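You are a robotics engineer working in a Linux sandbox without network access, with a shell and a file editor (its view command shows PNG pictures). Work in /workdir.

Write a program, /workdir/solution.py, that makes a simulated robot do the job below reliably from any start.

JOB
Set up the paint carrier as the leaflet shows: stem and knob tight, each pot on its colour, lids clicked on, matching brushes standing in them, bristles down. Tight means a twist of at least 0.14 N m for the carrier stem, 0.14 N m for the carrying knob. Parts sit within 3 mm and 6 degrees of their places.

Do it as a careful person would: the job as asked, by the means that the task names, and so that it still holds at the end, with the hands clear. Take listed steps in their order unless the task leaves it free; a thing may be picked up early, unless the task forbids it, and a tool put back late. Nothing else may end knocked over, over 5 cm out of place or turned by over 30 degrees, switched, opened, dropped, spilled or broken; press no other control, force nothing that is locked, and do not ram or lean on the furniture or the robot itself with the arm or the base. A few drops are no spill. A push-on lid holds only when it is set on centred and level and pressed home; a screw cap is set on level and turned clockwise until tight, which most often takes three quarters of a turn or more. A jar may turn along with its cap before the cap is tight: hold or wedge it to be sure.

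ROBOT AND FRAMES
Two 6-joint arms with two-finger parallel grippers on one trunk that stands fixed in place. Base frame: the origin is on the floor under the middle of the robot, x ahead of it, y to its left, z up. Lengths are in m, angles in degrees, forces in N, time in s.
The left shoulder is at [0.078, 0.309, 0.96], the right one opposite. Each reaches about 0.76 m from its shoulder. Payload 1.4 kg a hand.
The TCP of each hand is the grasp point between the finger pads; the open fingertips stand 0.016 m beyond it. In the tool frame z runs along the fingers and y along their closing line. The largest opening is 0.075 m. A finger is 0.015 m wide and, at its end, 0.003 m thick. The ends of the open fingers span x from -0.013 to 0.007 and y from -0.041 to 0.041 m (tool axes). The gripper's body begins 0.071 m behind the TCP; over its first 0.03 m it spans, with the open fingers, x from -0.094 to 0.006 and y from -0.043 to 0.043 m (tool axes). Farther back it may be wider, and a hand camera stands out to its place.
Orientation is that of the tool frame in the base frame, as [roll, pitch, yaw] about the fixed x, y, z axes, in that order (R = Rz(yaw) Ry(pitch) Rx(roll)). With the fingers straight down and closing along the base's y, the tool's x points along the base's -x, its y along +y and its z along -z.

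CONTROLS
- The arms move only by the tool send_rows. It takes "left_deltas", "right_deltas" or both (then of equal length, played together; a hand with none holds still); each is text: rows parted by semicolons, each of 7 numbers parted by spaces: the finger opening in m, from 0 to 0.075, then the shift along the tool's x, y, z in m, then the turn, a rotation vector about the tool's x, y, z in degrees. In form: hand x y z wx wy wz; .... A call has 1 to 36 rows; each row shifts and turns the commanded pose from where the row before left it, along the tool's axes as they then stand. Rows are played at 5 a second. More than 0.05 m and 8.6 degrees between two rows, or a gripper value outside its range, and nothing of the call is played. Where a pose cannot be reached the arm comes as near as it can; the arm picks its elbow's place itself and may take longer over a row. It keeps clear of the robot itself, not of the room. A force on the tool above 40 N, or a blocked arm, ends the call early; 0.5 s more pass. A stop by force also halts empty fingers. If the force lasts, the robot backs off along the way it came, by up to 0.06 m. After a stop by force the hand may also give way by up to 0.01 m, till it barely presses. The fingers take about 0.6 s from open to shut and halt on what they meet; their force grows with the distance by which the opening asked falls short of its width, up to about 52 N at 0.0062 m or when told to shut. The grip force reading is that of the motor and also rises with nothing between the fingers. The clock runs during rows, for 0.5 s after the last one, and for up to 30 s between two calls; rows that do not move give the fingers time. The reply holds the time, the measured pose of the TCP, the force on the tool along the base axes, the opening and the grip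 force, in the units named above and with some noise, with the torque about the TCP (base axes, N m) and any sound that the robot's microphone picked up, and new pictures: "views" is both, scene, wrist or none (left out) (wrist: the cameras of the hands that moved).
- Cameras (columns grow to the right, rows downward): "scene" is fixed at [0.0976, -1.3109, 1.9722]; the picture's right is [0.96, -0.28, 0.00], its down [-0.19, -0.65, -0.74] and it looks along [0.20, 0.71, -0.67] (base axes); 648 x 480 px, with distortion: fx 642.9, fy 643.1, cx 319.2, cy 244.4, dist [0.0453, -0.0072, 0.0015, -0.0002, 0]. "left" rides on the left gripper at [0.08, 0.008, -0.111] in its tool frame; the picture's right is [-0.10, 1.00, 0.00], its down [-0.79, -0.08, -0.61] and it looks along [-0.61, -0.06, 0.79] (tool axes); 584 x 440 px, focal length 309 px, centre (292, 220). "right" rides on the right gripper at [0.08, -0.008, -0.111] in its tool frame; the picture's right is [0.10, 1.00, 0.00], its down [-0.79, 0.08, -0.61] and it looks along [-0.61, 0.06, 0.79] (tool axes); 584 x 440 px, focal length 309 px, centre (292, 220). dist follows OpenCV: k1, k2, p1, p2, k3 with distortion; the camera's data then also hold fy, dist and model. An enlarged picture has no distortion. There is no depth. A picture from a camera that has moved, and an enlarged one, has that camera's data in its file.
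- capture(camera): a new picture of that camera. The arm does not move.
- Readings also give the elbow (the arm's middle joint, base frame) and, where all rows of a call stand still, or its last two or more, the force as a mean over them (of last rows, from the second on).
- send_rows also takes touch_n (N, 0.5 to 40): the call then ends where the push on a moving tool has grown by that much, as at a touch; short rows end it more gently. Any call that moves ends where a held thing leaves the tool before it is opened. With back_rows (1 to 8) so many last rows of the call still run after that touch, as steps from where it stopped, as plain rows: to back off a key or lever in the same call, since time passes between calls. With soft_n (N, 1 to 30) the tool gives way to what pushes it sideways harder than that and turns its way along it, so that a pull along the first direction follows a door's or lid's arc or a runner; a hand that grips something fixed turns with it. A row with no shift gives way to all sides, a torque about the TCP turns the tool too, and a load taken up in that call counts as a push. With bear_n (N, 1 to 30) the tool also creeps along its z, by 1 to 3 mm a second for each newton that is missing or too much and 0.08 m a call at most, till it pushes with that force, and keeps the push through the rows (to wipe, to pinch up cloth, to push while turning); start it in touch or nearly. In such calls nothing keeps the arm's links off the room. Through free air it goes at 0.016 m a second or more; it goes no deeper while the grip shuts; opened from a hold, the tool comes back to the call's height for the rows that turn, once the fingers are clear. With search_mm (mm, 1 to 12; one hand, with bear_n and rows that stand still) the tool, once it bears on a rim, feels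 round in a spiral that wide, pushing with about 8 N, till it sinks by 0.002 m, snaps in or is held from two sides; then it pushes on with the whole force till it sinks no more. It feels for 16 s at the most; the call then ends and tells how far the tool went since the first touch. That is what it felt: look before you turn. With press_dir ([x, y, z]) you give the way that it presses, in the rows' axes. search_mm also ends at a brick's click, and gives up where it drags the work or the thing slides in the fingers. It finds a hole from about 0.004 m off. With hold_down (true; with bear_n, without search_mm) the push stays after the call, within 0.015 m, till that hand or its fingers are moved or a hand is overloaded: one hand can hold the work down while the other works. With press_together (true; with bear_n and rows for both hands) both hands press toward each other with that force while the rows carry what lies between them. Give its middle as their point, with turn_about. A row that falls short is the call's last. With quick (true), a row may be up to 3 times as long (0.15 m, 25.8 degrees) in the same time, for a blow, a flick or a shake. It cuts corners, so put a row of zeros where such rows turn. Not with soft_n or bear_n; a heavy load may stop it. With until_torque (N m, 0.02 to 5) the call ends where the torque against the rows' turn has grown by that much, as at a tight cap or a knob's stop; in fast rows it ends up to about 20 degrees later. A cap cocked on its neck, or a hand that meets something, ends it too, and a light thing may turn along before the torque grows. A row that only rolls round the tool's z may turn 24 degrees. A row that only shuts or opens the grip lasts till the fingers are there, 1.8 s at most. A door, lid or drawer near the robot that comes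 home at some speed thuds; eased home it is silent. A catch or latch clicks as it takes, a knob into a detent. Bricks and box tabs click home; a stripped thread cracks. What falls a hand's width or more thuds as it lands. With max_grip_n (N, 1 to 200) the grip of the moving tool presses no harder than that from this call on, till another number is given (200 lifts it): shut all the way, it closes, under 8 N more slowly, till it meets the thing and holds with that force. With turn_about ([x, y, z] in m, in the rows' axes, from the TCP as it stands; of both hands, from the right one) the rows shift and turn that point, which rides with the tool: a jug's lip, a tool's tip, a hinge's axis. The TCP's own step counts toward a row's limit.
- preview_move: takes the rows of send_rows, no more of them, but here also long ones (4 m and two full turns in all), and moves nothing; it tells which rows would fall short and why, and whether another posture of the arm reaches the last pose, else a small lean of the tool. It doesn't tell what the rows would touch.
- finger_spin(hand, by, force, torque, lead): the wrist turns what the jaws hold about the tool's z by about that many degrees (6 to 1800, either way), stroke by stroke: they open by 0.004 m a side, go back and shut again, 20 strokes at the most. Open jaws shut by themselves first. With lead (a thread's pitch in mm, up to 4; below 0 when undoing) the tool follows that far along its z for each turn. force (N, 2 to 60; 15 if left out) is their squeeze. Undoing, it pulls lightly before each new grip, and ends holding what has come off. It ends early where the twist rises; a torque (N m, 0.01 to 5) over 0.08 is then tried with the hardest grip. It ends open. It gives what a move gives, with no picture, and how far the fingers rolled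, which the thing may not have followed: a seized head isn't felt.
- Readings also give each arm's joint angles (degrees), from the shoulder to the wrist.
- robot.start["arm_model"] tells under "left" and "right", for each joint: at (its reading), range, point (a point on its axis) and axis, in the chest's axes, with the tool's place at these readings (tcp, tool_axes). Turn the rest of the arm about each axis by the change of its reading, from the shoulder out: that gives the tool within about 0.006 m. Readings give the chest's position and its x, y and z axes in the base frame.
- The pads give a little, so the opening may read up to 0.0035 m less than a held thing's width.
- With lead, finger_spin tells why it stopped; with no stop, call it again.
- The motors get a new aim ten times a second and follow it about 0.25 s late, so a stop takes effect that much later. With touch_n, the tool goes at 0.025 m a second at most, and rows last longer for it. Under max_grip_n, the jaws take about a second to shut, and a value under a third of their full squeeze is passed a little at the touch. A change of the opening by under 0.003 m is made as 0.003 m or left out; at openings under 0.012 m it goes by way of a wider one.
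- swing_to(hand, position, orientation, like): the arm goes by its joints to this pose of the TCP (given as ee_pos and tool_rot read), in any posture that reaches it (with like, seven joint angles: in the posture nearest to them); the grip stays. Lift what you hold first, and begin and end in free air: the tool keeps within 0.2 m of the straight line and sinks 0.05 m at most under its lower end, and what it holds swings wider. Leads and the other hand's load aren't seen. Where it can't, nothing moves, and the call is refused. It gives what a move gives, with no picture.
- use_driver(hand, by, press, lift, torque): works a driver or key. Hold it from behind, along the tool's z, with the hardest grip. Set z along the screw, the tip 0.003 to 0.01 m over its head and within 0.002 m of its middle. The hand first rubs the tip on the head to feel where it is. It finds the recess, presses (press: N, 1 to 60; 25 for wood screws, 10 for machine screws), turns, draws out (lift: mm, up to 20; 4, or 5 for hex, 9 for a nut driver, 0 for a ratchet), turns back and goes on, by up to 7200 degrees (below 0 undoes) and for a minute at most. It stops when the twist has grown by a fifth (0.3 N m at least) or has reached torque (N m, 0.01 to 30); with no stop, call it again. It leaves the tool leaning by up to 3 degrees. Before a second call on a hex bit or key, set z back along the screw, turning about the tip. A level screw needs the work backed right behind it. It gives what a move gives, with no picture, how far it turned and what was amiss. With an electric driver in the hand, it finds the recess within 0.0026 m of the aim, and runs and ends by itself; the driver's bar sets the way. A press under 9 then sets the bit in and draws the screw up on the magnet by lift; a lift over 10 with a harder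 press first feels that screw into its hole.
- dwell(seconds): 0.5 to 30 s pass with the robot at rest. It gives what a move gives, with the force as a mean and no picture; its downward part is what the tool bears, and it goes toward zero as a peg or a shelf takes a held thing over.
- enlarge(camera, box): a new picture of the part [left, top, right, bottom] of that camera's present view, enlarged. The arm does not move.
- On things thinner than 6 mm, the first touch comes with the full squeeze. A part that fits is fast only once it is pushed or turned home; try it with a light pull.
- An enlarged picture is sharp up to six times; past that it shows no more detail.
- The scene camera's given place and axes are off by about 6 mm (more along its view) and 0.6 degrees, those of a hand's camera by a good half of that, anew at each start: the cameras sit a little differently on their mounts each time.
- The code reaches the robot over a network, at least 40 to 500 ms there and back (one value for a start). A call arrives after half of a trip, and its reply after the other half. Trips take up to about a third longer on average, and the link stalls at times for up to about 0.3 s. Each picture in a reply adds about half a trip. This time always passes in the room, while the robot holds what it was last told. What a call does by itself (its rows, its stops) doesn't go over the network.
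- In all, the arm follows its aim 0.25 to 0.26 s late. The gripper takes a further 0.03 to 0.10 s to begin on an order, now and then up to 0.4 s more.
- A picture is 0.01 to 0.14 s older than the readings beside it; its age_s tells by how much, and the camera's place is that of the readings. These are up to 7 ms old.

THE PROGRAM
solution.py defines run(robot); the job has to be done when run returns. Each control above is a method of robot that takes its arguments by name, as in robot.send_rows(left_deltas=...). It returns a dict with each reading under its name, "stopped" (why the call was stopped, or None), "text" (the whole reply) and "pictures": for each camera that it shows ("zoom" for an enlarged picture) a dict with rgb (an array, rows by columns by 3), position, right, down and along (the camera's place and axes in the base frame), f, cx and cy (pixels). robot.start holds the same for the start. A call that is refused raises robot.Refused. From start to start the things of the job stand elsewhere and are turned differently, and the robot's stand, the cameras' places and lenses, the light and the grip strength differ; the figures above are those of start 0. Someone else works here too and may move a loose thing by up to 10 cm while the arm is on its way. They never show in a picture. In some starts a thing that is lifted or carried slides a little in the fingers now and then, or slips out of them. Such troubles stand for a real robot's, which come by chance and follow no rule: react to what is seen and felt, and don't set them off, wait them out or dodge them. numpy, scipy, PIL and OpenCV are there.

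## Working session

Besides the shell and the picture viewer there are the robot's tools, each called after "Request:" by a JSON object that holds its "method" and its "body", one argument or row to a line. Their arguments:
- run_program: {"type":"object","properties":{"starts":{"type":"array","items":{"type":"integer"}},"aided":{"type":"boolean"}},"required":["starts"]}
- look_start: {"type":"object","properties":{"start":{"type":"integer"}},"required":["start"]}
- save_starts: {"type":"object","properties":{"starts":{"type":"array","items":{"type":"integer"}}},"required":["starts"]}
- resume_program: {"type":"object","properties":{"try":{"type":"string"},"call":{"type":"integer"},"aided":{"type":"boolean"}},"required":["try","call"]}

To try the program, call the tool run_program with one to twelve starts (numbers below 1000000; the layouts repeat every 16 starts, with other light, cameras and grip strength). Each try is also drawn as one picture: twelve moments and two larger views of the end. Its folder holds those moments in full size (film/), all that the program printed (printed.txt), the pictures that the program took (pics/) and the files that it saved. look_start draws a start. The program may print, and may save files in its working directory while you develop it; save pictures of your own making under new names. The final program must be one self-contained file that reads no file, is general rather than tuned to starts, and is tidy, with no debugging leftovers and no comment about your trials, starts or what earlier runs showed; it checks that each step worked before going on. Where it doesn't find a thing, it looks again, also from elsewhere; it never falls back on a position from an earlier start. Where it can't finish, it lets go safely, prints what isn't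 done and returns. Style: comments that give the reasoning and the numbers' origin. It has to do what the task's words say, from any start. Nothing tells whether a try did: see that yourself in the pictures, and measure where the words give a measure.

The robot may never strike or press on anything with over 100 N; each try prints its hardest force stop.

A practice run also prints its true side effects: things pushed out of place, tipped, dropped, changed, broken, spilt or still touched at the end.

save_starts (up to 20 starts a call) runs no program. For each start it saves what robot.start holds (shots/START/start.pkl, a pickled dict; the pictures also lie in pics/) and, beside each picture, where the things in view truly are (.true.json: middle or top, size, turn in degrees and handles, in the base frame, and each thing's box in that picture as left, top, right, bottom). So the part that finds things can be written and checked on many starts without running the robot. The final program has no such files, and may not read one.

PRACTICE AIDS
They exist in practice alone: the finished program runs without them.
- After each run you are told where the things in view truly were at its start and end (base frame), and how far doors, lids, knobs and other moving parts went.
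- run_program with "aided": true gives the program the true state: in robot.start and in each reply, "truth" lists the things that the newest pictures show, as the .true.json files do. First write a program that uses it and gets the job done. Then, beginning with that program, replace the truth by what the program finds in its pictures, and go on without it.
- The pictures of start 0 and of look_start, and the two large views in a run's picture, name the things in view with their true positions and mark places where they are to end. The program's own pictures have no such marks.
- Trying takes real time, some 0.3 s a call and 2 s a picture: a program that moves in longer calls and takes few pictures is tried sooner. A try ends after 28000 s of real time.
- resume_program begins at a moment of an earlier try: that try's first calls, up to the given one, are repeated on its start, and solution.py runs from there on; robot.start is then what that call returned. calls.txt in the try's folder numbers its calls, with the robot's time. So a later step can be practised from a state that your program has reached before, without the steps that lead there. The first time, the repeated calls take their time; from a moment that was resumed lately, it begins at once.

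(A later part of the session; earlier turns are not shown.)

```bash
cd /workdir; cat dev/src/40_arm.py dev/src/50_paths.py dev/src/60_survey.py
```

```text
# ======================================================================================
# One arm: its readings, its true pose as the filter has it, its moves and its pictures.
# ======================================================================================

MOST_ROWS = 36
# Paces as (shift, turn) a row; the control allows 0.05 m and 8.6 degrees.
BRISK, STEADY, SLOW = (0.03, 6.5 * DEG), (0.01, 5 * DEG), (0.003, 3 * DEG)
SOFTEST, STIFFEST = 1000.0, 5000.0      # N/m: how the push grows as the command goes on past a touch
# Radians per N m.  The wrist joints give about 0.1; less is taken, so as never to overdo it.
WRIST_GIVE = np.array([0, 0, 0, 0.07, 0.07, 0.07])


class Setback(Exception):
    """A step did not work out; the message says what was seen or felt."""


class Stopped(Setback):
    """The robot ended a move early; the message has its reason."""


class Arm:
    def __init__(self, robot, side, world):
        self.robot, self.side, self.sign, self.world = robot, side, SIDES[side], world
        self.holding, self.latest, self.heard = None, None, ""
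        self.load_doubt = 0.0           # how far the held part may have slid since it was last seen
        self.casts = []
        self.slack = np.zeros(6)        # side of the gear play that each joint rests on, -1 to 1
        self.take_readings(robot.start)
        self.aim = self.read            # the commanded joint angles
        self.grip = WIDE_OPEN           # the commanded opening
        shot = robot.start["pictures"][side]
        self.focal = shot["f"]
        self.nominal_mount = inverse(forward(self.sign, self.read)) @ camera_pose(shot)

    def take_readings(self, reply):
        pose = shift(reply[self.side + "_ee_pos"])
        pose[:3, :3] = Rotation.from_euler("xyz", reply[self.side + "_tool_rot"], degrees=True).as_matrix()
        self.read = joints_for(self.sign, pose)
        self.weight = weight_torques(self.sign, self.read)
        self.opening = reply[self.side + "_opening"]
        self.force = np.array(reply.get(self.side + "_mean force", reply[self.side + "_contact_force"]))
        self.torque = np.array(reply[self.side + "_torque"])

    # ---- from readings to the truth; errors may be a stack of the filter's unknowns -------

    def joint_errors(self, errors):
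        out = errors[..., ZERO] + errors[..., PLAY] * (PLAY_BY_WEIGHT * np.tanh(self.weight / 0.1)
                                                       - PLAY_BY_TRAVEL * self.slack)
        out[..., 1:5] += errors[..., SAG] * self.weight[1:5]
        return out

    def foot(self, errors):
        """Carries the base frame of this arm's readings into the world."""
        at = shoulder(self.sign)
        return nudge(shift(at - USUAL_TABLE_HEIGHT * UP), errors[..., FOOT]) @ shift(-at)

    def pose_at(self, joints, errors=None):
        """The tool's true pose when the joints read like this."""
        errors = self.world.errors[self.side] if errors is None else errors
        pose = self.foot(errors) @ forward(self.sign, joints + self.joint_errors(errors))
        return pose @ nudge(np.eye(4), errors[..., LEFTOVER])

    def joints_at(self, pose):
        """What the joints read when the tool truly is at this pose."""
        errors = self.world.errors[self.side]
        own = inverse(self.foot(errors)) @ pose @ inverse(nudge(np.eye(4), errors[LEFTOVER]))
        return joints_for(self.sign, own) - self.joint_errors(errors)

    def tool(self):
        return self.pose_at(self.read)

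    def mount(self, errors=None):
        errors = self.world.errors[self.side] if errors is None else errors
        return nudge(self.nominal_mount, errors[..., MOUNT])

    def camera(self, errors=None):
        return self.pose_at(self.read, errors) @ self.mount(errors)

    def load_pose(self):
        return self.camera() @ self.holding.pose

    def hold(self):
        """The tool's pose in the frame of the part that it holds."""
        return inverse(self.mount() @ self.holding.pose)

    def links(self, joints):
        centres, radii = link_balls(self.sign, joints)
        return apply(self.foot(self.world.errors[self.side]), centres), radii

    def body(self, frame=np.eye(4)):
        """The whole arm as a rough solid, for the other arm to keep away from."""
        centres, radii = self.links(self.read)
        hand = apply(self.tool(), np.array([[-0.01, 0, -0.02], [-0.045, 0, -0.09], [0.05, 0, -0.12]]))
        return Balls(apply(inverse(frame), np.r_[centres, hand]), np.r_[radii, 0.06, 0.08, 0.06] + 0.01)

    # ---- moves -----------------------------------------------------------------------

    def play(self, path=(), rest=0, **options):
        """Command these joint angles, one a row, then rest for some rows.  Gives the reply."""
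        path = [self.aim, *path]
        path += path[-1:] * rest
        for first in range(0, len(path) - 1, MOST_ROWS):
            reply = self.send(np.array(path[first:first + MOST_ROWS + 1]), options)
            if reply["stopped"]:
                break
        return reply

    def send(self, path, options):
        poses = forward(self.sign, path)
        steps = difference(inverse(poses[:-1]) @ poses[1:], np.eye(4))
        rows = "; ".join(" ".join(f"{value:.6f}" for value in (self.grip, *step[3:], *step[:3] / DEG))
                         for step in steps)
        before = self.read
        try:
            reply = self.robot.send_rows(**{self.side + "_deltas": rows}, **options)
        except self.robot.Refused as refusal:
            raise Setback(f"a move was refused: {refusal}") from None
        self.heard += str(reply.get("heard", ""))
        for arm in self.world.arms:
            arm.take_readings(reply)
        for step in np.diff(path, axis=0) + (self.read - before - path[-1] + path[0]) / len(steps):
            self.slack = np.clip(self.slack + step / PLAY_BY_TRAVEL.max(), -1, 1)
        self.aim = path[-1]
        fell_short = any("out of reach" in key for key in reply)
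        if fell_short or reply["stopped"]:
            self.aim = self.read
        elif "bear_n" in options:
            # The robot has crept down by itself; the push tells how deep the command now lies.
            sunk = poses[-1, 2, 3] - forward(self.sign, self.read)[2, 3] + 2 * self.force[2] / (SOFTEST + STIFFEST)
            self.aim = joints_for(self.sign, raised(poses[-1], -sunk))
        if reply["stopped"]:
            raise Stopped(reply["stopped"])
        if fell_short and np.ptp(path, axis=0).any():
            raise Setback(f"the {self.side} arm could not reach a pose")
        return reply

    def follow(self, path, pace, rest=0, **options):
        """Command a dense path of joint angles at a pace, with a gentle start and end."""
        steps = difference(forward(self.sign, path[1:]), forward(self.sign, path[:-1]))
        effort = np.max([length(steps[:, 3:]) / pace[0], length(steps[:, :3]) / pace[1],
                         np.abs(np.diff(path, axis=0)).max(axis=1) / (1.5 * pace[1])], axis=0)
        along = np.r_[0, np.cumsum(effort + 1e-9)]
        count = np.arange(int(np.ceil(min(along[-1] + 2, 3 * along[-1]))))
        stations = np.cumsum(np.minimum(np.minimum(count, count[::-1]) + 1, 3))
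        stations = stations * along[-1] / stations[-1]
        rows = np.column_stack([np.interp(stations, along, column) for column in path.T])
        return self.play(rows, rest, **options)

    def glide(self, goal, pace=STEADY, rest=0, **options):
        """Take the command to a pose on a straight line."""
        start = self.pose_at(self.aim)
        path = self.joints_at(nudge(start, np.linspace(0, 1, 12)[:, None] * difference(goal, start)))
        if joint_room(path).min() < min(joint_room(self.aim), 0) - 0.1 * DEG:
            raise Setback(f"a straight move lies outside the {self.side} arm's range")
        return self.follow(path, pace, rest, **options)

    def correct(self, goal, pace=STEADY, rest=0, **options):
        """Move the command by what the tool still lacks to a pose, which takes out the trailing."""
        return self.glide(nudge(self.pose_at(self.aim), difference(goal, self.tool())), pace, rest, **options)

    def settle(self, goal, within):
        """Correct till the tool is this near to a pose sideways, and twice that in height.
        The soft joints overshoot a small step, so each step is 0.6 of what is lacking."""
        for _ in range(6):
            lack = difference(goal, self.tool())
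            if max(length(lack[3:5]), abs(lack[5]) / 2) < within and length(lack[:3]) < 1 * DEG:
                break
            if length(lack[3:]) > 0.005 or length(lack[:3]) > 3 * DEG:
                self.correct(goal, rest=1)
            else:
                self.play([self.joints_at(nudge(self.pose_at(self.aim), 0.6 * lack))], rest=2)

    def set_fingers(self, opening, **options):
        self.grip = float(np.clip(opening, 0, WIDE_OPEN))
        self.play(rest=1, **options)

    # ---- pictures --------------------------------------------------------------------

    def pictures(self, close_up=None):
        """A picture, and an enlarged one of the part of it that shows the points close_up."""
        shots = [self.robot.capture(camera=self.side)["pictures"][self.side]]
        # A camera keeps its cast, and its first pictures, of the base, show much bare table.
        if len(self.casts) < 12:
            self.casts.append(colour_cast(shots[0]["rgb"]))
        white = np.median(self.casts, axis=0) * np.percentile(shots[0]["rgb"][..., 1], 75)
        settings = white, inverse(self.mount()), self.opening
        whole = Picture(shots[0], *settings)
        if close_up is not None:
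            pixels = whole.project(apply(inverse(self.camera()), close_up))
            size = np.array(whole.label.shape[::-1])
            low, high = np.clip([pixels.min(axis=0) - 14, pixels.max(axis=0) + 14], 0, size).astype(int)
            if 0.05 < ((high - low) / size).min() and ((high - low) / size).max() < 0.7:
                reply = self.robot.enlarge(camera=self.side, box=[*low.tolist(), *high.tolist()])
                return [whole, Picture(reply["pictures"]["zoom"], *settings)]
        return [whole]

    def look(self, close_up=None):
        """Take pictures and learn from them.  Gives the parts that they confirm."""
        self.latest = self.pictures(close_up)
        return self.world.observe(self, self.latest)


def camera_pose(shot):
    pose = shift(shot["position"])
    pose[:3, :3] = Rotation.from_matrix(np.c_[shot["right"], shot["down"], shot["along"]]).as_matrix()
    return pose


# ======================================================================================
# Ways through the room.
# ======================================================================================

SAFE_GAP = 0.02         # in travel the tool trails its command and cuts corners by up to 0.01 m
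JOINT_SPARE = 4 * DEG   # kept free at each joint's end, for corrections
NEARLY_SHUT = 0.015     # the fingers hide least of the picture like this
RELAXED = np.array([5, 95, 60]) * DEG   # joints 2 to 4 with the hand high and away from the shoulder


class Obstacles:
    """All that one arm has to keep clear of, as things stand."""

    def __init__(self, arm, without=()):
        self.arm = arm
        self.solids = arm.world.solids(without) + arm.world.fixtures
        self.solids += [other.body() for other in arm.world.arms if other is not arm and other not in without]

    def gaps(self, joints, opening, loaded=False):
        """For each row of joint angles: the least gap to anything, and apart from that, the
        gap between the ground and the fingertips or their load."""
        arm = self.arm
        balls = hand_balls(arm.sign, opening)
        if loaded and arm.holding is not None:
            balls = np.r_[balls, arm.holding.balls(arm.mount() @ arm.holding.pose)]
        hand = apply(arm.pose_at(joints), balls[:, :3])
        links, link_radii = arm.links(joints)
        centres, radii = np.concatenate([hand, links], axis=1), np.r_[balls[:, 3], link_radii]
        ground, tips = centres[..., 2] - radii - arm.world.ground.height(centres), radii < 0.004
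        gaps = [solid.distance(centres) - radii for solid in self.solids] + [ground[:, ~tips]]
        # By its readings, the robot stops a hand this near to its shoulder, its bar or the mast.
        as_read = apply(forward(arm.sign, joints), balls[:, :3])
        gaps += [length((as_read - shoulder(arm.sign))[..., :2]) - balls[:, 3] - 0.075,
                 Box(BAR_POSE, BAR_SIZE).distance(as_read) - balls[:, 3] - 0.013, as_read[..., 0] - 0.06]
        return np.min([gap.min(axis=1) for gap in gaps], axis=0), ground[:, tips].min(axis=1)


def ladder(arm, joints):
    """Postures that rise from this one by a centimetre each.  Where the reach ends, the wrist is
    drawn in, mostly by leaning the hand, so that the fingers stay over their spot."""
    pose = arm.pose_at(joints)
    inward = unit((shoulder(arm.sign) - place_of(pose)) * [1, 1, 0])
    draw_in = np.r_[np.cross(UP, inward) * 0.5 * DEG, inward * 0.4 * MM]
    rungs, draws = [joints], 0
    while len(rungs) < 21 and draws < 5 * len(rungs):
        rung = arm.joints_at(nudge(raised(pose, 0.01 * len(rungs)), draws * draw_in))
        if joint_room(rung) > min(JOINT_SPARE, joint_room(joints)) - 0.5 * DEG:
            rungs.append(rung)
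        else:
            draws += 1
    return np.array(rungs)


def route(arm, goal, opening):
    """A dense path to these joint angles: straight up, across in joint space, straight down.
    The lowest clear one is taken; where there is none, the crossing bows toward a relaxed arm."""
    obstacles = Obstacles(arm)
    ladders = [ladder(arm, arm.aim), ladder(arm, goal)]
    rung_gaps = [np.minimum(*obstacles.gaps(rungs, opening, loaded=True)) for rungs in ladders]
    best, best_lack = None, np.inf
    choices = itertools.product(*([n for n in (0, 2, 4, 7, 10, 13, 16, 20) if n < len(rungs) - 1]
                                  + [len(rungs) - 1] for rungs in ladders))
    for bow, (up, down) in itertools.product((0.0, 0.4, 0.8), sorted(choices, key=length)):
        ends = np.array([ladders[0][up], ladders[1][down]])
        detour = bow * np.r_[0, RELAXED - ends.mean(axis=0)[1:4], 0, 0]
        share = np.linspace(0, 1, 2 + int(np.max(np.ptp(ends, axis=0) + 3 * np.abs(detour)) / (2 * DEG)))
        across = ends[0] + np.outer(share, ends[1] - ends[0]) + np.outer(np.sin(np.pi * share), detour)
        # Close to its ends, a way cannot be clearer than they are.
        spots = place_of(arm.pose_at(across))
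        lack, wanted = 0.0, SAFE_GAP
        for gaps, count, spot in zip(rung_gaps, (up, down), spots[[0, -1]]):
            lack = max(lack, min(0.7 * gaps[0] - 0.001, gaps[0], SAFE_GAP) - gaps[:count + 1].min())
            wanted = np.minimum(wanted, max(0.8 * gaps[0], 0.004) + 0.25 * length(spots - spot))
        gaps = np.minimum(*obstacles.gaps(across, opening, loaded=True))
        lack = max(lack, np.max(wanted - gaps))
        if lack < best_lack and lack < SAFE_GAP / 2 and gaps.min() > 0.002:
            best, best_lack = np.r_[ladders[0][:up], across, ladders[1][:down][::-1]], lack
            if lack <= 0:
                break
    return best


def rise(arm, height):
    rungs = ladder(arm, arm.aim)[:1 + max(round(height / 0.01), 0)]
    if len(rungs) > 1:
        arm.follow(rungs, STEADY)


def travel(arm, goal, opening=NEARLY_SHUT):
    """Go to a tool pose through free air.  Empty fingers first rise gently from whatever stands
    between them, and go to the opening on the way."""
    if arm.holding is None:
        gaps = [Obstacles(arm).gaps(ladder(arm, arm.aim), width)[0] for width in (arm.opening, opening, 0.0)]
        rise(arm, 0.01 * np.argmax(np.min(gaps, axis=0) > 0.008))
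        arm.grip = opening
    joints = arm.joints_at(goal)
    path = route(arm, joints, max(arm.opening, arm.grip)) if joint_room(joints) > 0 else None
    if path is None:
        raise Setback(f"no clear way for the {arm.side} arm")
    arm.follow(path, BRISK)


def rest_pose(arm):
    """Beside its own shoulder and 0.25 m over the table: clear of the work and the other arm."""
    return tool_pose([0.24, 0.50 * arm.sign, 0.25], 45 * DEG * arm.sign, 10 * DEG)


def park(arm):
    if length(place_of(arm.tool()) - place_of(rest_pose(arm))) > 0.05:
        travel(arm, rest_pose(arm))


def take_over(arm):
    """Only one arm at a time is out over the table."""
    for other in arm.world.arms:
        if other is not arm:
            park(other)


def viewpoints(arm, spot, lowest):
    """Tool poses that show a spot in the free upper part of the picture, the most natural
    first.  The fingertips stay higher than lowest."""
    grid = np.array(list(itertools.product((0.24, 0.3, 0.37, 0.45), range(-75, 76, 25),
                                           range(-30, 46, 15), (-25, 0, 25))))
    distance, (yaw, lean, roll) = grid[:, 0], grid[:, 1:].T * DEG
    sight = unit(np.array([-0.33, 0.0, 0.94]))
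    poses = (shift(spot) @ turn("z", heading(spot - shoulder(arm.sign)) + yaw) @ turn("x", roll)
             @ turn("y", np.pi - lean) @ shift(-distance[:, None] * sight - place_of(arm.mount())))
    order = np.argsort(4 * np.abs(distance - 0.3) + np.abs(yaw) + np.abs(lean) + 2 * np.abs(roll))
    poses = poses[order][joint_room(arm.joints_at(poses[order])) > 2 * JOINT_SPARE]
    if len(poses) == 0:
        return poses
    things, ground = Obstacles(arm).gaps(arm.joints_at(poses), NEARLY_SHUT, loaded=True)
    return poses[(things > 1.5 * SAFE_GAP) & (ground > lowest)]


# ======================================================================================
# Finding things.
# ======================================================================================

OVER_THE_KIT = 0.14     # no loose part is taller than the stem, 0.10 m
# Spots whose views cover all of the table that the left arm can reach; the right arm's mirror them.
SWEEP = np.array([[0.42, 0.0, 0], [0.27, 0.0, 0], [0.27, 0.25, 0], [0.27, 0.5, 0], [0.42, 0.55, 0],
                  [0.44, 0.27, 0], [0.62, 0.45, 0], [0.64, 0.2, 0], [0.56, -0.04, 0]])
# The kit is laid out on both sides of the base; spots for the left side, from the base.
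BESIDE_BASE = np.array([[-0.08, 0.22, 0], [-0.08, 0.40, 0], [0.05, 0.42, 0], [0.05, 0.22, 0],
                        [0.19, 0.24, 0], [0.20, 0.42, 0]])


def look_at(arm, spot, attempt=0, lowest=OVER_THE_KIT):
    """Look at a spot from above; each further attempt is from another side.  Gives the parts seen."""
    take_over(arm)
    poses = viewpoints(arm, spot, lowest)
    if len(poses) == 0:
        return []
    travel(arm, poses[spread_out(arm.joints_at(poses), attempt + 1)[-1]])
    return arm.look()


def spread_out(joints, count):
    """Indices of postures that differ as much as they can, beginning with the first."""
    chosen = [0]
    while len(chosen) < count:
        chosen.append(int(np.argmax(cdist(joints, joints[chosen]).min(axis=1))))
    return chosen


def nearest_arm(world, spot):
    return min(world.arms, key=lambda arm: length((spot - shoulder(arm.sign))[:2]))


def search(world, part):
    """Look for a part where it was last seen, round about there, then all over the table."""
    views = []
    if part.pose is not None:
        spot = part.middle(part.pose) * [1, 1, 0]
        views += [(nearest_arm(world, spot), spot, attempt) for attempt in range(3)]
        views += [(nearest_arm(world, spot), spot + offset, 0) for offset in circle(0.12, 0, 4)]
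    views += [(arm, spot, attempt) for attempt in range(2) for arm in world.arms
              for spot in SWEEP * [1, arm.sign, 1]]
    if not any(part in look_at(*view) for view in views):
        raise Setback(f"the {part} is nowhere to be seen")


def calibrate(arm):
    """Look at the base with very different wrist postures, which sorts out the joints' errors."""
    base = arm.world.base
    spots = list(SWEEP * [1, arm.sign, 1]) if base.pose is None else [place_of(base.pose)]
    if not any(base in look_at(arm, spot, attempt) for attempt in range(3) for spot in spots):
        raise Setback(f"the {arm.side} camera does not find the carrier's base")
    spot = base.middle(base.pose)
    poses = viewpoints(arm, spot, OVER_THE_KIT)
    # The leaflet stands behind the base and is not mapped yet.
    poses = poses[place_of(poses)[:, 0] < spot[0] + 0.02]
    waiting = list(poses[spread_out(arm.joints_at(poses), 7)[1:]]) if len(poses) else []
    while waiting:
        waiting.sort(key=lambda pose: -length(arm.joints_at(pose) - arm.read))
        travel(arm, waiting.pop())
        arm.look()


def leaflet_views(arm):
    """Three pictures across the base, from places 0.08 m apart and clear of the shoulder."""
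    views, centre = [], place_of(arm.world.base.pose)
    for aside, height in ((0.14, 0.22), (0.20, 0.27), (0.26, 0.22)):
        spot = np.array([max(centre[0] - 0.04, 0.36), centre[1] + aside * arm.sign, height])
        pose = tool_pose(spot, heading(centre + [0.3, 0, 0] - spot), 50 * DEG)
        if joint_room(arm.joints_at(pose)) > JOINT_SPARE and route(arm, arm.joints_at(pose), 0) is not None:
            travel(arm, pose)
            arm.look()
            views.append((arm.latest[0], arm.camera()))
    return views


def survey(world):
    """Calibrate both arms, then map the leaflet, the parts, the trays and the brush rests."""
    views = []
    for arm in world.arms:
        calibrate(arm)
        views += leaflet_views(arm)
    points = printed_points(views)
    behind = points - place_of(world.base.pose)
    leaflet = sheet_through(points[(behind[:, 0] > 0.05) & (length(behind) < 0.6) & (points[:, 2] > 0.012)])
    world.fixtures += [leaflet] if leaflet else []

    world.sought = world.parts
    for arm in reversed(world.arms):
        for spot in place_of(world.base.pose) + BESIDE_BASE * [1, arm.sign, 1]:
            look_at(arm, spot)
            world.ground.add(arm.latest[0], arm.camera(), world.solids() + world.fixtures)
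    for part in world.parts:
        if part.state == "lost":
            search(world, part)
    found = [part for part in world.parts if part.state == "loose"]
    world.ground.finish(np.vstack([part.skin(part.pose) for part in found]))
    for part in found:
        world.ground_part(part)
    for brush in world.brushes:
        if brush in found and brush.middle(brush.pose)[2] > TRAY_FLOOR + brush.radius + 0.003:
            along = shift(place_of(brush.pose) * [1, 1, 0]) @ turn("z", heading(brush.pose[:3, 2]))
            world.fixtures += [Box(along @ shift([station, 0, 0]), REST_SIZE) for station in REST_STATIONS]
    world.surveyed = True
```

```bash
cd /workdir; cat dev/src/65_check.py dev/src/70_grips.py dev/src/80_skills.py
```

```text
def gauge(arm, part):
    """Measure a fitted part against the base in the arm's latest picture.  True if it is seen at
    its seat, within the 3 mm and 6 degrees of the job once it has been made fast."""
    world, camera = arm.world, arm.camera()
    guess = inverse(camera) @ world.pose_of(part)
    outline = world.outline(arm, [(part, np.eye(4))])
    points, _, _, shown = outline.points(arm.latest[0], guess)
    if len(points) < 20 or shown < 0.2:
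        return False
    # Its mate holds each part on the axis; only a brush has room to lean.
    spread = level_spread(0.7 * MM, 3 * MM, 1 * DEG, (3 if part.kind == "brush" else 0.7) * DEG)
    match = outline.fit(arm.latest, guess, into_axes(camera, spread))
    if match is None or match.support < 0.55:
        trace("gauge", str(part), "unseen", match and match.support)
        return False
    found = inverse(world.base.pose) @ camera @ match.pose
    height = found[2, 3] - part.seat()[2, 3]
    trace("gauge", str(part), (place_of(found) - place_of(part.seat())) / MM, "%.1f" % (tilt_of(found) / DEG), "%.2f" % match.support)
    rest = 0.0 if part.fast else HANDLING[part.kind].rest
    # Nothing can sit lower than its seat; seen end-on, a brush seems to by up to 6 mm.
    if not (-0.008 < height < rest + 0.003 and tilt_of(found) < 6 * DEG):
        return False
    part.pose = raised(part.seat(), np.clip(height, 0, rest))
    return True


def confirm(world, parts, arm=None):
    """Make sure that these fitted parts are at their seats: in the latest picture of the arm, if
    one is given, else from several sides.  A part that is not counts as lost."""
    doubtful = [part for part in parts if arm is None or not gauge(arm, part)]
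    for attempt, viewer in itertools.product(range(3), world.arms):
        if doubtful and world.base in look_at(viewer, world.base.middle(world.base.pose) + 0.04 * UP, attempt):
            doubtful = [part for part in doubtful if not gauge(viewer, part)]
    for part in doubtful:
        part.state, part.pose, part.fast = "lost", world.pose_of(part), False
    if doubtful:
        raise Setback("not seen in place: " + ", ".join(map(str, doubtful)))


# ======================================================================================
# Choosing grips.  The closing line always crosses the part's axis at a right angle, so a
# grip is a lean and a height, and the hand may stand at any angle round the axis.
# ======================================================================================

class Handling:
    """How one kind of part is handled, in degrees, mm and N.

    grips: groups of (leans of the tool against the axis, heights of the pinch over the foot,
    tool z of the pinch, extra cost).  gap: left on each side by the open fingers.
    squeeze: grip force.  entry: how far over its seat the part first meets its mate.
    rest: how far over its seat it stays till it is screwed or pressed home."""

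    def __init__(self, grips, gap, squeeze, entry, rest):
        self.leans, height, depth, self.costs = np.array([
            (lean * DEG, height * MM, depth * MM, cost)
            for leans, heights, depth, cost in grips for lean in leans for height in heights]).T
        self.grips = tool_pose(np.outer(height, UP), 0.0, self.leans) @ shift(-np.outer(depth, UP))
        self.gap, self.squeeze, self.entry, self.rest = gap * MM, squeeze, entry * MM, rest * MM


# An upright tool reaches only about 0.5 m, so grips lean forward.  A grip that leans by about 60
# degrees serves a lying part as well as a standing one: that stands up the brushes, and fallen parts.
HANDLING = {
    "stem": Handling([((10, 20, 30, 40, 50), (70,), 4, 0), ((-75, -60, -10, 60, 75), (66,), 8, 2)],
                     gap=11, squeeze=35, entry=14, rest=4),
    "knob": Handling([((0, 10, 20, 30, 40), (16,), 6, 0), ((-25, -12, 50, 60), (16,), 6, 1)],
                     gap=10, squeeze=35, entry=14, rest=7),
    "pot": Handling([((15, 25, 35, 45), (38,), 4, 0), ((-15, 0, 55, 62), (38,), 4, 0.5),
                     ((-75, -60, -45), (36,), 4, 2)], gap=7, squeeze=45, entry=16, rest=0),
    "lid": Handling([((0, 10, 20, 30, 40), (11,), 10, 0), ((-25, -12, 50), (11,), 10, 1)],
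                    gap=6, squeeze=45, entry=13, rest=1.6),
    "brush": Handling([((-46, -54, -62), (84, 126), 10, 0), ((-75, -60, -45, 45, 60, 75), (90, 120), 14, 3)],
                      gap=7, squeeze=25, entry=50, rest=0),
}
ROUND_THE_AXIS = turn("z", np.arange(0, 360, 10) * DEG)


def opening_for(part):
    return 2 * (part.radius + HANDLING[part.kind].gap)


def awkwardness(arm, obstacles, poses, opening, headroom):
    """A cost for working at each of these tool poses: near 0 for a relaxed arm with room
    round the hand, infinite where the hand does not fit or cannot rise by headroom."""
    joints = arm.joints_at(poses)
    room = np.minimum(joint_room(joints), joint_room(arm.joints_at(raised(poses, headroom))))
    cost, within = np.full(room.shape, np.inf), room > JOINT_SPARE
    if within.any():
        things, ground = obstacles.gaps(joints[within], opening)
        terms = [np.maximum(0.014 - things, 0) / 0.004, np.maximum(0.002 - ground, 0) / 0.001,
                 np.maximum(16 * DEG - room[within], 0) / (8 * DEG),
                 (joints[within, 4] - np.pi / 2) / (60 * DEG), joints[within, 5] / (120 * DEG)]
        cost[within] = np.where((things > 0.002) & (ground > -0.001), np.sum(np.square(terms), axis=0), np.inf)
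    return cost


def blind_share(arm, part, pose, tools):
    """The share of the part that stem and knob hide from the camera, for each tool pose."""
    world = arm.world
    if part in (world.stem, world.knob):
        return 0.0
    posts = [post.solids(world.seat_of(post))[0] for post in (world.stem, world.knob)]
    eyes = place_of(tools @ arm.mount()).reshape(-1, 3)
    hidden = [np.any([post.hides(point, eyes) for post in posts], axis=0) for point in part.skin(pose)[::5]]
    return np.mean(hidden, axis=0).reshape(tools.shape[:-2])


def slant(tool):
    """The wrist joints are some forty times softer than the others, so the hand pushes along the
    line through them.  Gives that line's level part, as seen from the origin of the outer frame."""
    return unit(apply(tool, -WRIST_TO_TCP[None] - WRIST_LINK / 2 * UP)[..., 0, :]) * [1, 1, 0]


class Options:
    """For each grip, the best way for an arm to hold a part at a pose: its cost and tool pose.
    At its seat the part also has to be in view and, unless it is a brush, be pushed straight."""

    def __init__(self, arm, part, pose, grips=None, at_seat=False):
        grips = HANDLING[part.kind].grips if grips is None else grips
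        entry = HANDLING[part.kind].entry if at_seat else 0.01
        poses = pose @ ROUND_THE_AXIS @ grips[:, None]
        self.round = awkwardness(arm, Obstacles(arm, [part] + arm.world.arms), poses, opening_for(part), entry + HOVER)
        if at_seat:
            self.round += np.square(blind_share(arm, part, raised(pose, entry), raised(poses, entry)) / 0.25)
            self.round += np.square(length(slant(grips[:, None])) / 0.3) * (part.kind != "brush")
        self.cost, self.tool = self.round.min(axis=1), poses[np.arange(len(grips)), self.round.argmin(axis=1)]


def best_tool_pose(arm, part, pose, grip, at_seat=False):
    options = Options(arm, part, pose, grip[None], at_seat)
    if not np.isfinite(options.cost[0]):
        raise Setback(f"the {arm.side} hand has no room or reach for this grip on the {part}")
    return options.tool[0]


def free_places(world, part):
    """Poses, 0.04 m apart, in which the part can be put down on level ground clear of all else."""
    ground = world.ground
    spots = ground.points.reshape(*ground.SHAPE, 3)[::8, ::8].reshape(-1, 3).copy()
    spots[:, 2] = ground.height(spots)
    room = part.height / 2 if part.kind == "brush" else part.radius
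    spots = spots[ground.even[ground.cell(spots)] > room + 0.005]
    for solid in world.solids([part]) + world.fixtures:
        spots = spots[solid.distance(spots + 0.01 * UP) > room + 0.02]
    if part.kind != "brush":
        return shift(spots)
    # The fingertips reach past a brush, so it is let go a little over the ground.
    return shift(spots + 2 * part.radius * UP) @ turn("y", -np.pi / 2) @ shift(-part.height / 2 * UP)


# ======================================================================================
# Handling one part.
# ======================================================================================

HOVER = 0.02    # the hand stops this far short of a goal for a last look


def downward(arm):
    return (arm.tool()[:3, :3].T @ -UP).round(4).tolist()


def close_in(arm, part, goal):
    """Bring the open fingers round a part, which may be moved meanwhile.  goal() gives the
    tool's pose for the place where the part is believed to be."""
    world = arm.world
    landmark = world.base if part.state == "fitted" else part
    take_over(arm)
    for _ in range(3):
        tool, expected = goal(), world.pose_of(part)
        # The fingertips reach up to 0.018 m below the TCP.
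        clear = part.skin(expected)[:, 2].max() + 0.018 + HOVER - tool[2, 3]
        rungs = ladder(arm, arm.joints_at(tool))[:1 + round(clear / 0.01)]
        travel(arm, arm.pose_at(rungs[-1]), opening_for(part))
        if landmark not in arm.look(part.skin(expected) if part is landmark else None):
            landmark.misses += 1
            raise Setback(f"the {landmark} is not seen where it was")
        if length(part.skin(world.pose_of(part)) - part.skin(expected)).max() < 0.008:
            break
    local = inverse(expected) @ tool
    arm.correct(raised(world.pose_of(part) @ local, 0.004))
    if landmark not in arm.look() and landmark.misses:
        raise Setback(f"the {part} is not seen between the fingers")
    if length(place_of(world.pose_of(part) @ local) - place_of(arm.tool())) > 0.015:
        raise Setback(f"the {part} is not between the fingers")
    arm.settle(world.pose_of(part) @ local, 0.001)


def squeeze(arm, part, force):
    """Shut the fingers and check that they meet the part.  The pads give by up to 0.0035 m."""
    arm.set_fingers(0, max_grip_n=force)
    if not -0.0045 < arm.opening - 2 * part.radius < 0.003:
        raise Setback(f"the fingers shut to {arm.opening:.4f} m, which is not the {part}'s width")


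def pick_up(arm, part, grip):
    """Grip a loose part, lift it and see how it lies in the fingers."""
    arm.world.ground_part(part)
    close_in(arm, part, lambda: best_tool_pose(arm, part, part.pose, grip))
    squeeze(arm, part, HANDLING[part.kind].squeeze)
    # The two flat pads centre the part and square it up.
    local = inverse(arm.tool()) @ part.pose
    local = aligned(local, unit(local[:3, 2] * [1, 0, 1]))
    local[1, 3] = 0.0
    arm.holding, part.state, part.pose = part, "held", inverse(arm.mount()) @ local
    arm.load_doubt = 1.5 * MM
    rise(arm, HOVER)
    look_at_load(arm)
    trace("held", difference(arm.mount() @ part.pose, local) / np.repeat([DEG, MM], 3), arm.opening)


def look_at_load(arm):
    """Look, and make sure that the part is still in the hand.  Gives the parts seen."""
    for _ in range(2):
        seen = arm.look(arm.holding.skin(arm.load_pose()))
        if arm.holding in seen:
            return seen
    raise Setback(f"the {arm.holding} is not seen in the fingers")


def over(arm, seat, height):
    """The nearest tool pose that holds the part in line with the seat, this high over it."""
    load = aligned(arm.load_pose(), seat[:3, 2])
    load[:3, 3] = place_of(seat) + height * UP
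    return load @ arm.hold()


def offset_from(arm, seat):
    """How the held part's foot lies from the seat, and the angle between their axes."""
    relative = inverse(seat) @ arm.load_pose()
    return seat[:3, :3] @ place_of(relative), tilt_of(relative)


def carry_over(arm):
    """Bring the held part over its seat, following the base if that has been moved."""
    world, part = arm.world, arm.holding
    for _ in range(4):
        take_over(arm)
        tool = best_tool_pose(arm, part, world.seat_of(part), arm.hold(), at_seat=True)
        travel(arm, raised(tool, HANDLING[part.kind].entry + HOVER))
        if world.base not in look_at_load(arm):
            search(world, world.base)
        elif length(offset_from(arm, world.seat_of(part))[0][:2]) < 0.015:
            return
    raise Setback(f"the {part} does not get over its place")


def line_up(arm, aside):
    """Bring the held part just over the mouth of its seat, or this far beside that.  Part and base
    are measured in the same picture, so the arm's and the camera's errors drop out."""
    world, part = arm.world, arm.holding
    # A mouth leaves about 0.5 mm round its part, and its chamfer 1 mm more.
    for tolerance in np.array([0.9, 1.0, 1.2, 1.5, 2.0]) * MM:
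        arm.settle(over(arm, shift(aside) @ world.seat_of(part), HANDLING[part.kind].entry + 0.006), 0.7 * MM)
        seen = look_at_load(arm)
        offset, tilt = offset_from(arm, shift(aside) @ world.seat_of(part))
        trace("line_up", offset / MM, "%.1f" % (tilt / DEG))
        if world.base not in seen or length(offset[:2]) > 0.015:
            carry_over(arm)
        elif length(offset[:2]) < tolerance and tilt < 2 * DEG * tolerance / MM:
            return shift(aside) @ world.seat_of(part)
    raise Setback(f"the {part} does not come to rest over its place")


def lower(arm, seat, mouth, floor):
    """Take the held part down through a mouth to a floor (heights over the seat).  True, and no
    farther, once it bears on something: the push has grown by twice what the joints' friction feigns.
    Round the mouth the steps are short, since a hard push on the rim swivels a part in the fingers."""
    free = arm.force[2]
    for _ in range(12):
        offset = offset_from(arm, seat)[0]
        if offset[2] < floor + 0.5 * MM:
            break
        step = -UP * (0.0025 if offset[2] > mouth - 0.005 else max(offset[2] - floor, 0.0015))
        if offset[2] > mouth:
            step[:2] = -0.6 * offset[:2]
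        arm.glide(shift(step) @ arm.pose_at(arm.aim), SLOW, rest=2)
        trace("lower", offset_from(arm, seat)[0] / MM, arm.force, free)
        if arm.force[2] - free > 4:
            arm.load_doubt = 1 * MM
            return True
    return False


def let_go(arm):
    part, pose = arm.holding, arm.load_pose()
    arm.set_fingers(opening_for(part))
    arm.holding = None
    arm.world.put(part, pose, level_spread(0.004, 0.002, 5 * DEG, 2 * DEG))


def set_in(arm):
    """Put the held part into its seat and let go of it.  Where it lands on the rim, it is lifted
    and tried a little to one side: the wrist is too soft to drag it along."""
    world, part = arm.world, arm.holding
    handling = HANDLING[part.kind]
    carry_over(arm)
    # A slanted push slides down the chamfer on the wrist's side and jams on the other.
    bias = 0.002 * slant(shift(-place_of(arm.load_pose())) @ arm.tool()) * (part.kind != "brush")
    # The picture is least sure of depth, so the first tries are along the line of sight.
    ring = apply(turn("z", heading(place_of(arm.camera() - arm.load_pose()))), circle(0.0016, 0, 6))[[0, 3, 1, 5, 2, 4]]
    for aside in bias + np.vstack([np.zeros(3), ring, 2 * ring[:2]]):
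        seat, arm.heard = line_up(arm, aside), ""
        lower(arm, seat, handling.entry, handling.rest)
        look_at_load(arm)
        height = offset_from(arm, world.seat_of(part))[0][2]
        trace("in", offset_from(arm, world.seat_of(part))[0] / MM)
        if height < (handling.entry + handling.rest) / 2:
            break
        arm.glide(raised(arm.pose_at(arm.aim), handling.entry + 0.009 - height), SLOW)
    else:
        raise Setback(f"the {part} stays {height:.4f} m over its seat")
    if part.kind == "lid":
        push(arm, 26)
    let_go(arm)
    part.state, part.pose = "fitted", raised(part.seat(), handling.rest)
    part.fast = handling.rest == 0 or part.kind == "lid" and "snap" in arm.heard
    arm.look()
    confirm(world, [part], arm)


def push(arm, force):
    """From a touch or nearly, press down step by step till a click or this force, and ease off.
    The wrist is wound up against the push as it grows, which keeps it upright."""
    start, free, depth = arm.pose_at(arm.aim), min(arm.force[2], 2.0), 0.0
    at, axes, tool = joint_axes(arm.sign, arm.read)
    wind_up = np.sum(axes * np.cross(place_of(tool) - at, -UP), axis=1) * WRIST_GIVE
    path = [arm.aim]
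    while "snap" not in arm.heard and arm.force[2] - free < force and depth < 0.005 + force / SOFTEST:
        depth += np.clip((force + free - arm.force[2]) / STIFFEST, 0.001, 0.002)
        path.append(arm.joints_at(raised(start, -depth)) + wind_up * max(arm.force[2] - free, 0))
        arm.follow(np.array(path[-2:]), STEADY, rest=2)
        trace("push", force, "%.1f" % (depth / MM), arm.force, (place_of(arm.tool() - start)) / MM, (arm.aim - arm.read)[3:] / DEG, arm.heard)
    arm.follow(np.array([arm.aim, arm.joints_at(raised(start, arm.tool()[2, 3] - start[2, 3]))]), STEADY)


def press_home(world, lid):
    """Press a lid that sits on its pot till it clicks, with both fingertips in its funnel."""
    # The lowest corner of a leaning fingertip is to lie on the lid's middle line, 2.5 mm under its rim.
    leans = np.arange(10, 51, 10) * DEG
    touches = tool_pose((lid.height - 0.0025) * UP, 0.0, leans) @ shift([-FINGER_BACK, 0, -FINGER[0, 0]])
    costs = np.array([Options(arm, lid, world.pose_of(lid), touches, True).cost for arm in world.arms])
    arm, touch = (things[i] for things, i in zip((world.arms, touches), np.unravel_index(costs.argmin(), costs.shape)))
    take_over(arm)
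    local = inverse(world.pose_of(lid)) @ best_tool_pose(arm, lid, world.pose_of(lid), touch, at_seat=True)
    travel(arm, raised(world.pose_of(lid) @ local, HOVER), 0.032)
    if world.base not in arm.look():
        raise Setback("the base is not seen under the hand")
    arm.settle(raised(world.pose_of(lid) @ local, 0.004), 0.001)
    arm.heard = ""
    arm.correct(world.pose_of(lid) @ local, SLOW)
    # A click takes up to about 25 N, and the robot stops a move at 40 N.
    push(arm, 32)
    lid.fast = "snap" in arm.heard
    rise(arm, HOVER)
    arm.look()
    confirm(world, [lid], arm)
    if not lid.fast:
        raise Setback("a lid does not click")


def put_down(arm, pose=None):
    """Put the held part down on the table, by default at a free place nearby."""
    part = arm.holding
    if pose is None:
        places = free_places(arm.world, part)
        costs = [Options(arm, part, place, arm.hold()[None]).cost[0]
                 + 10 * length(place_of(place) - place_of(arm.load_pose())) for place in places]
        if not np.isfinite(costs).any():
            raise Setback(f"there is no free place for the {part}")
        pose = places[np.argmin(costs)]
    take_over(arm)
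    travel(arm, raised(best_tool_pose(arm, part, pose, arm.hold()), HOVER))
    arm.look(part.skin(arm.load_pose()))
    arm.settle(over(arm, pose, 0.006), 0.002)
    lower(arm, pose, 0.0, -0.006)
    let_go(arm)
    rise(arm, HOVER)
    if part not in arm.look():
        part.misses += 1
```

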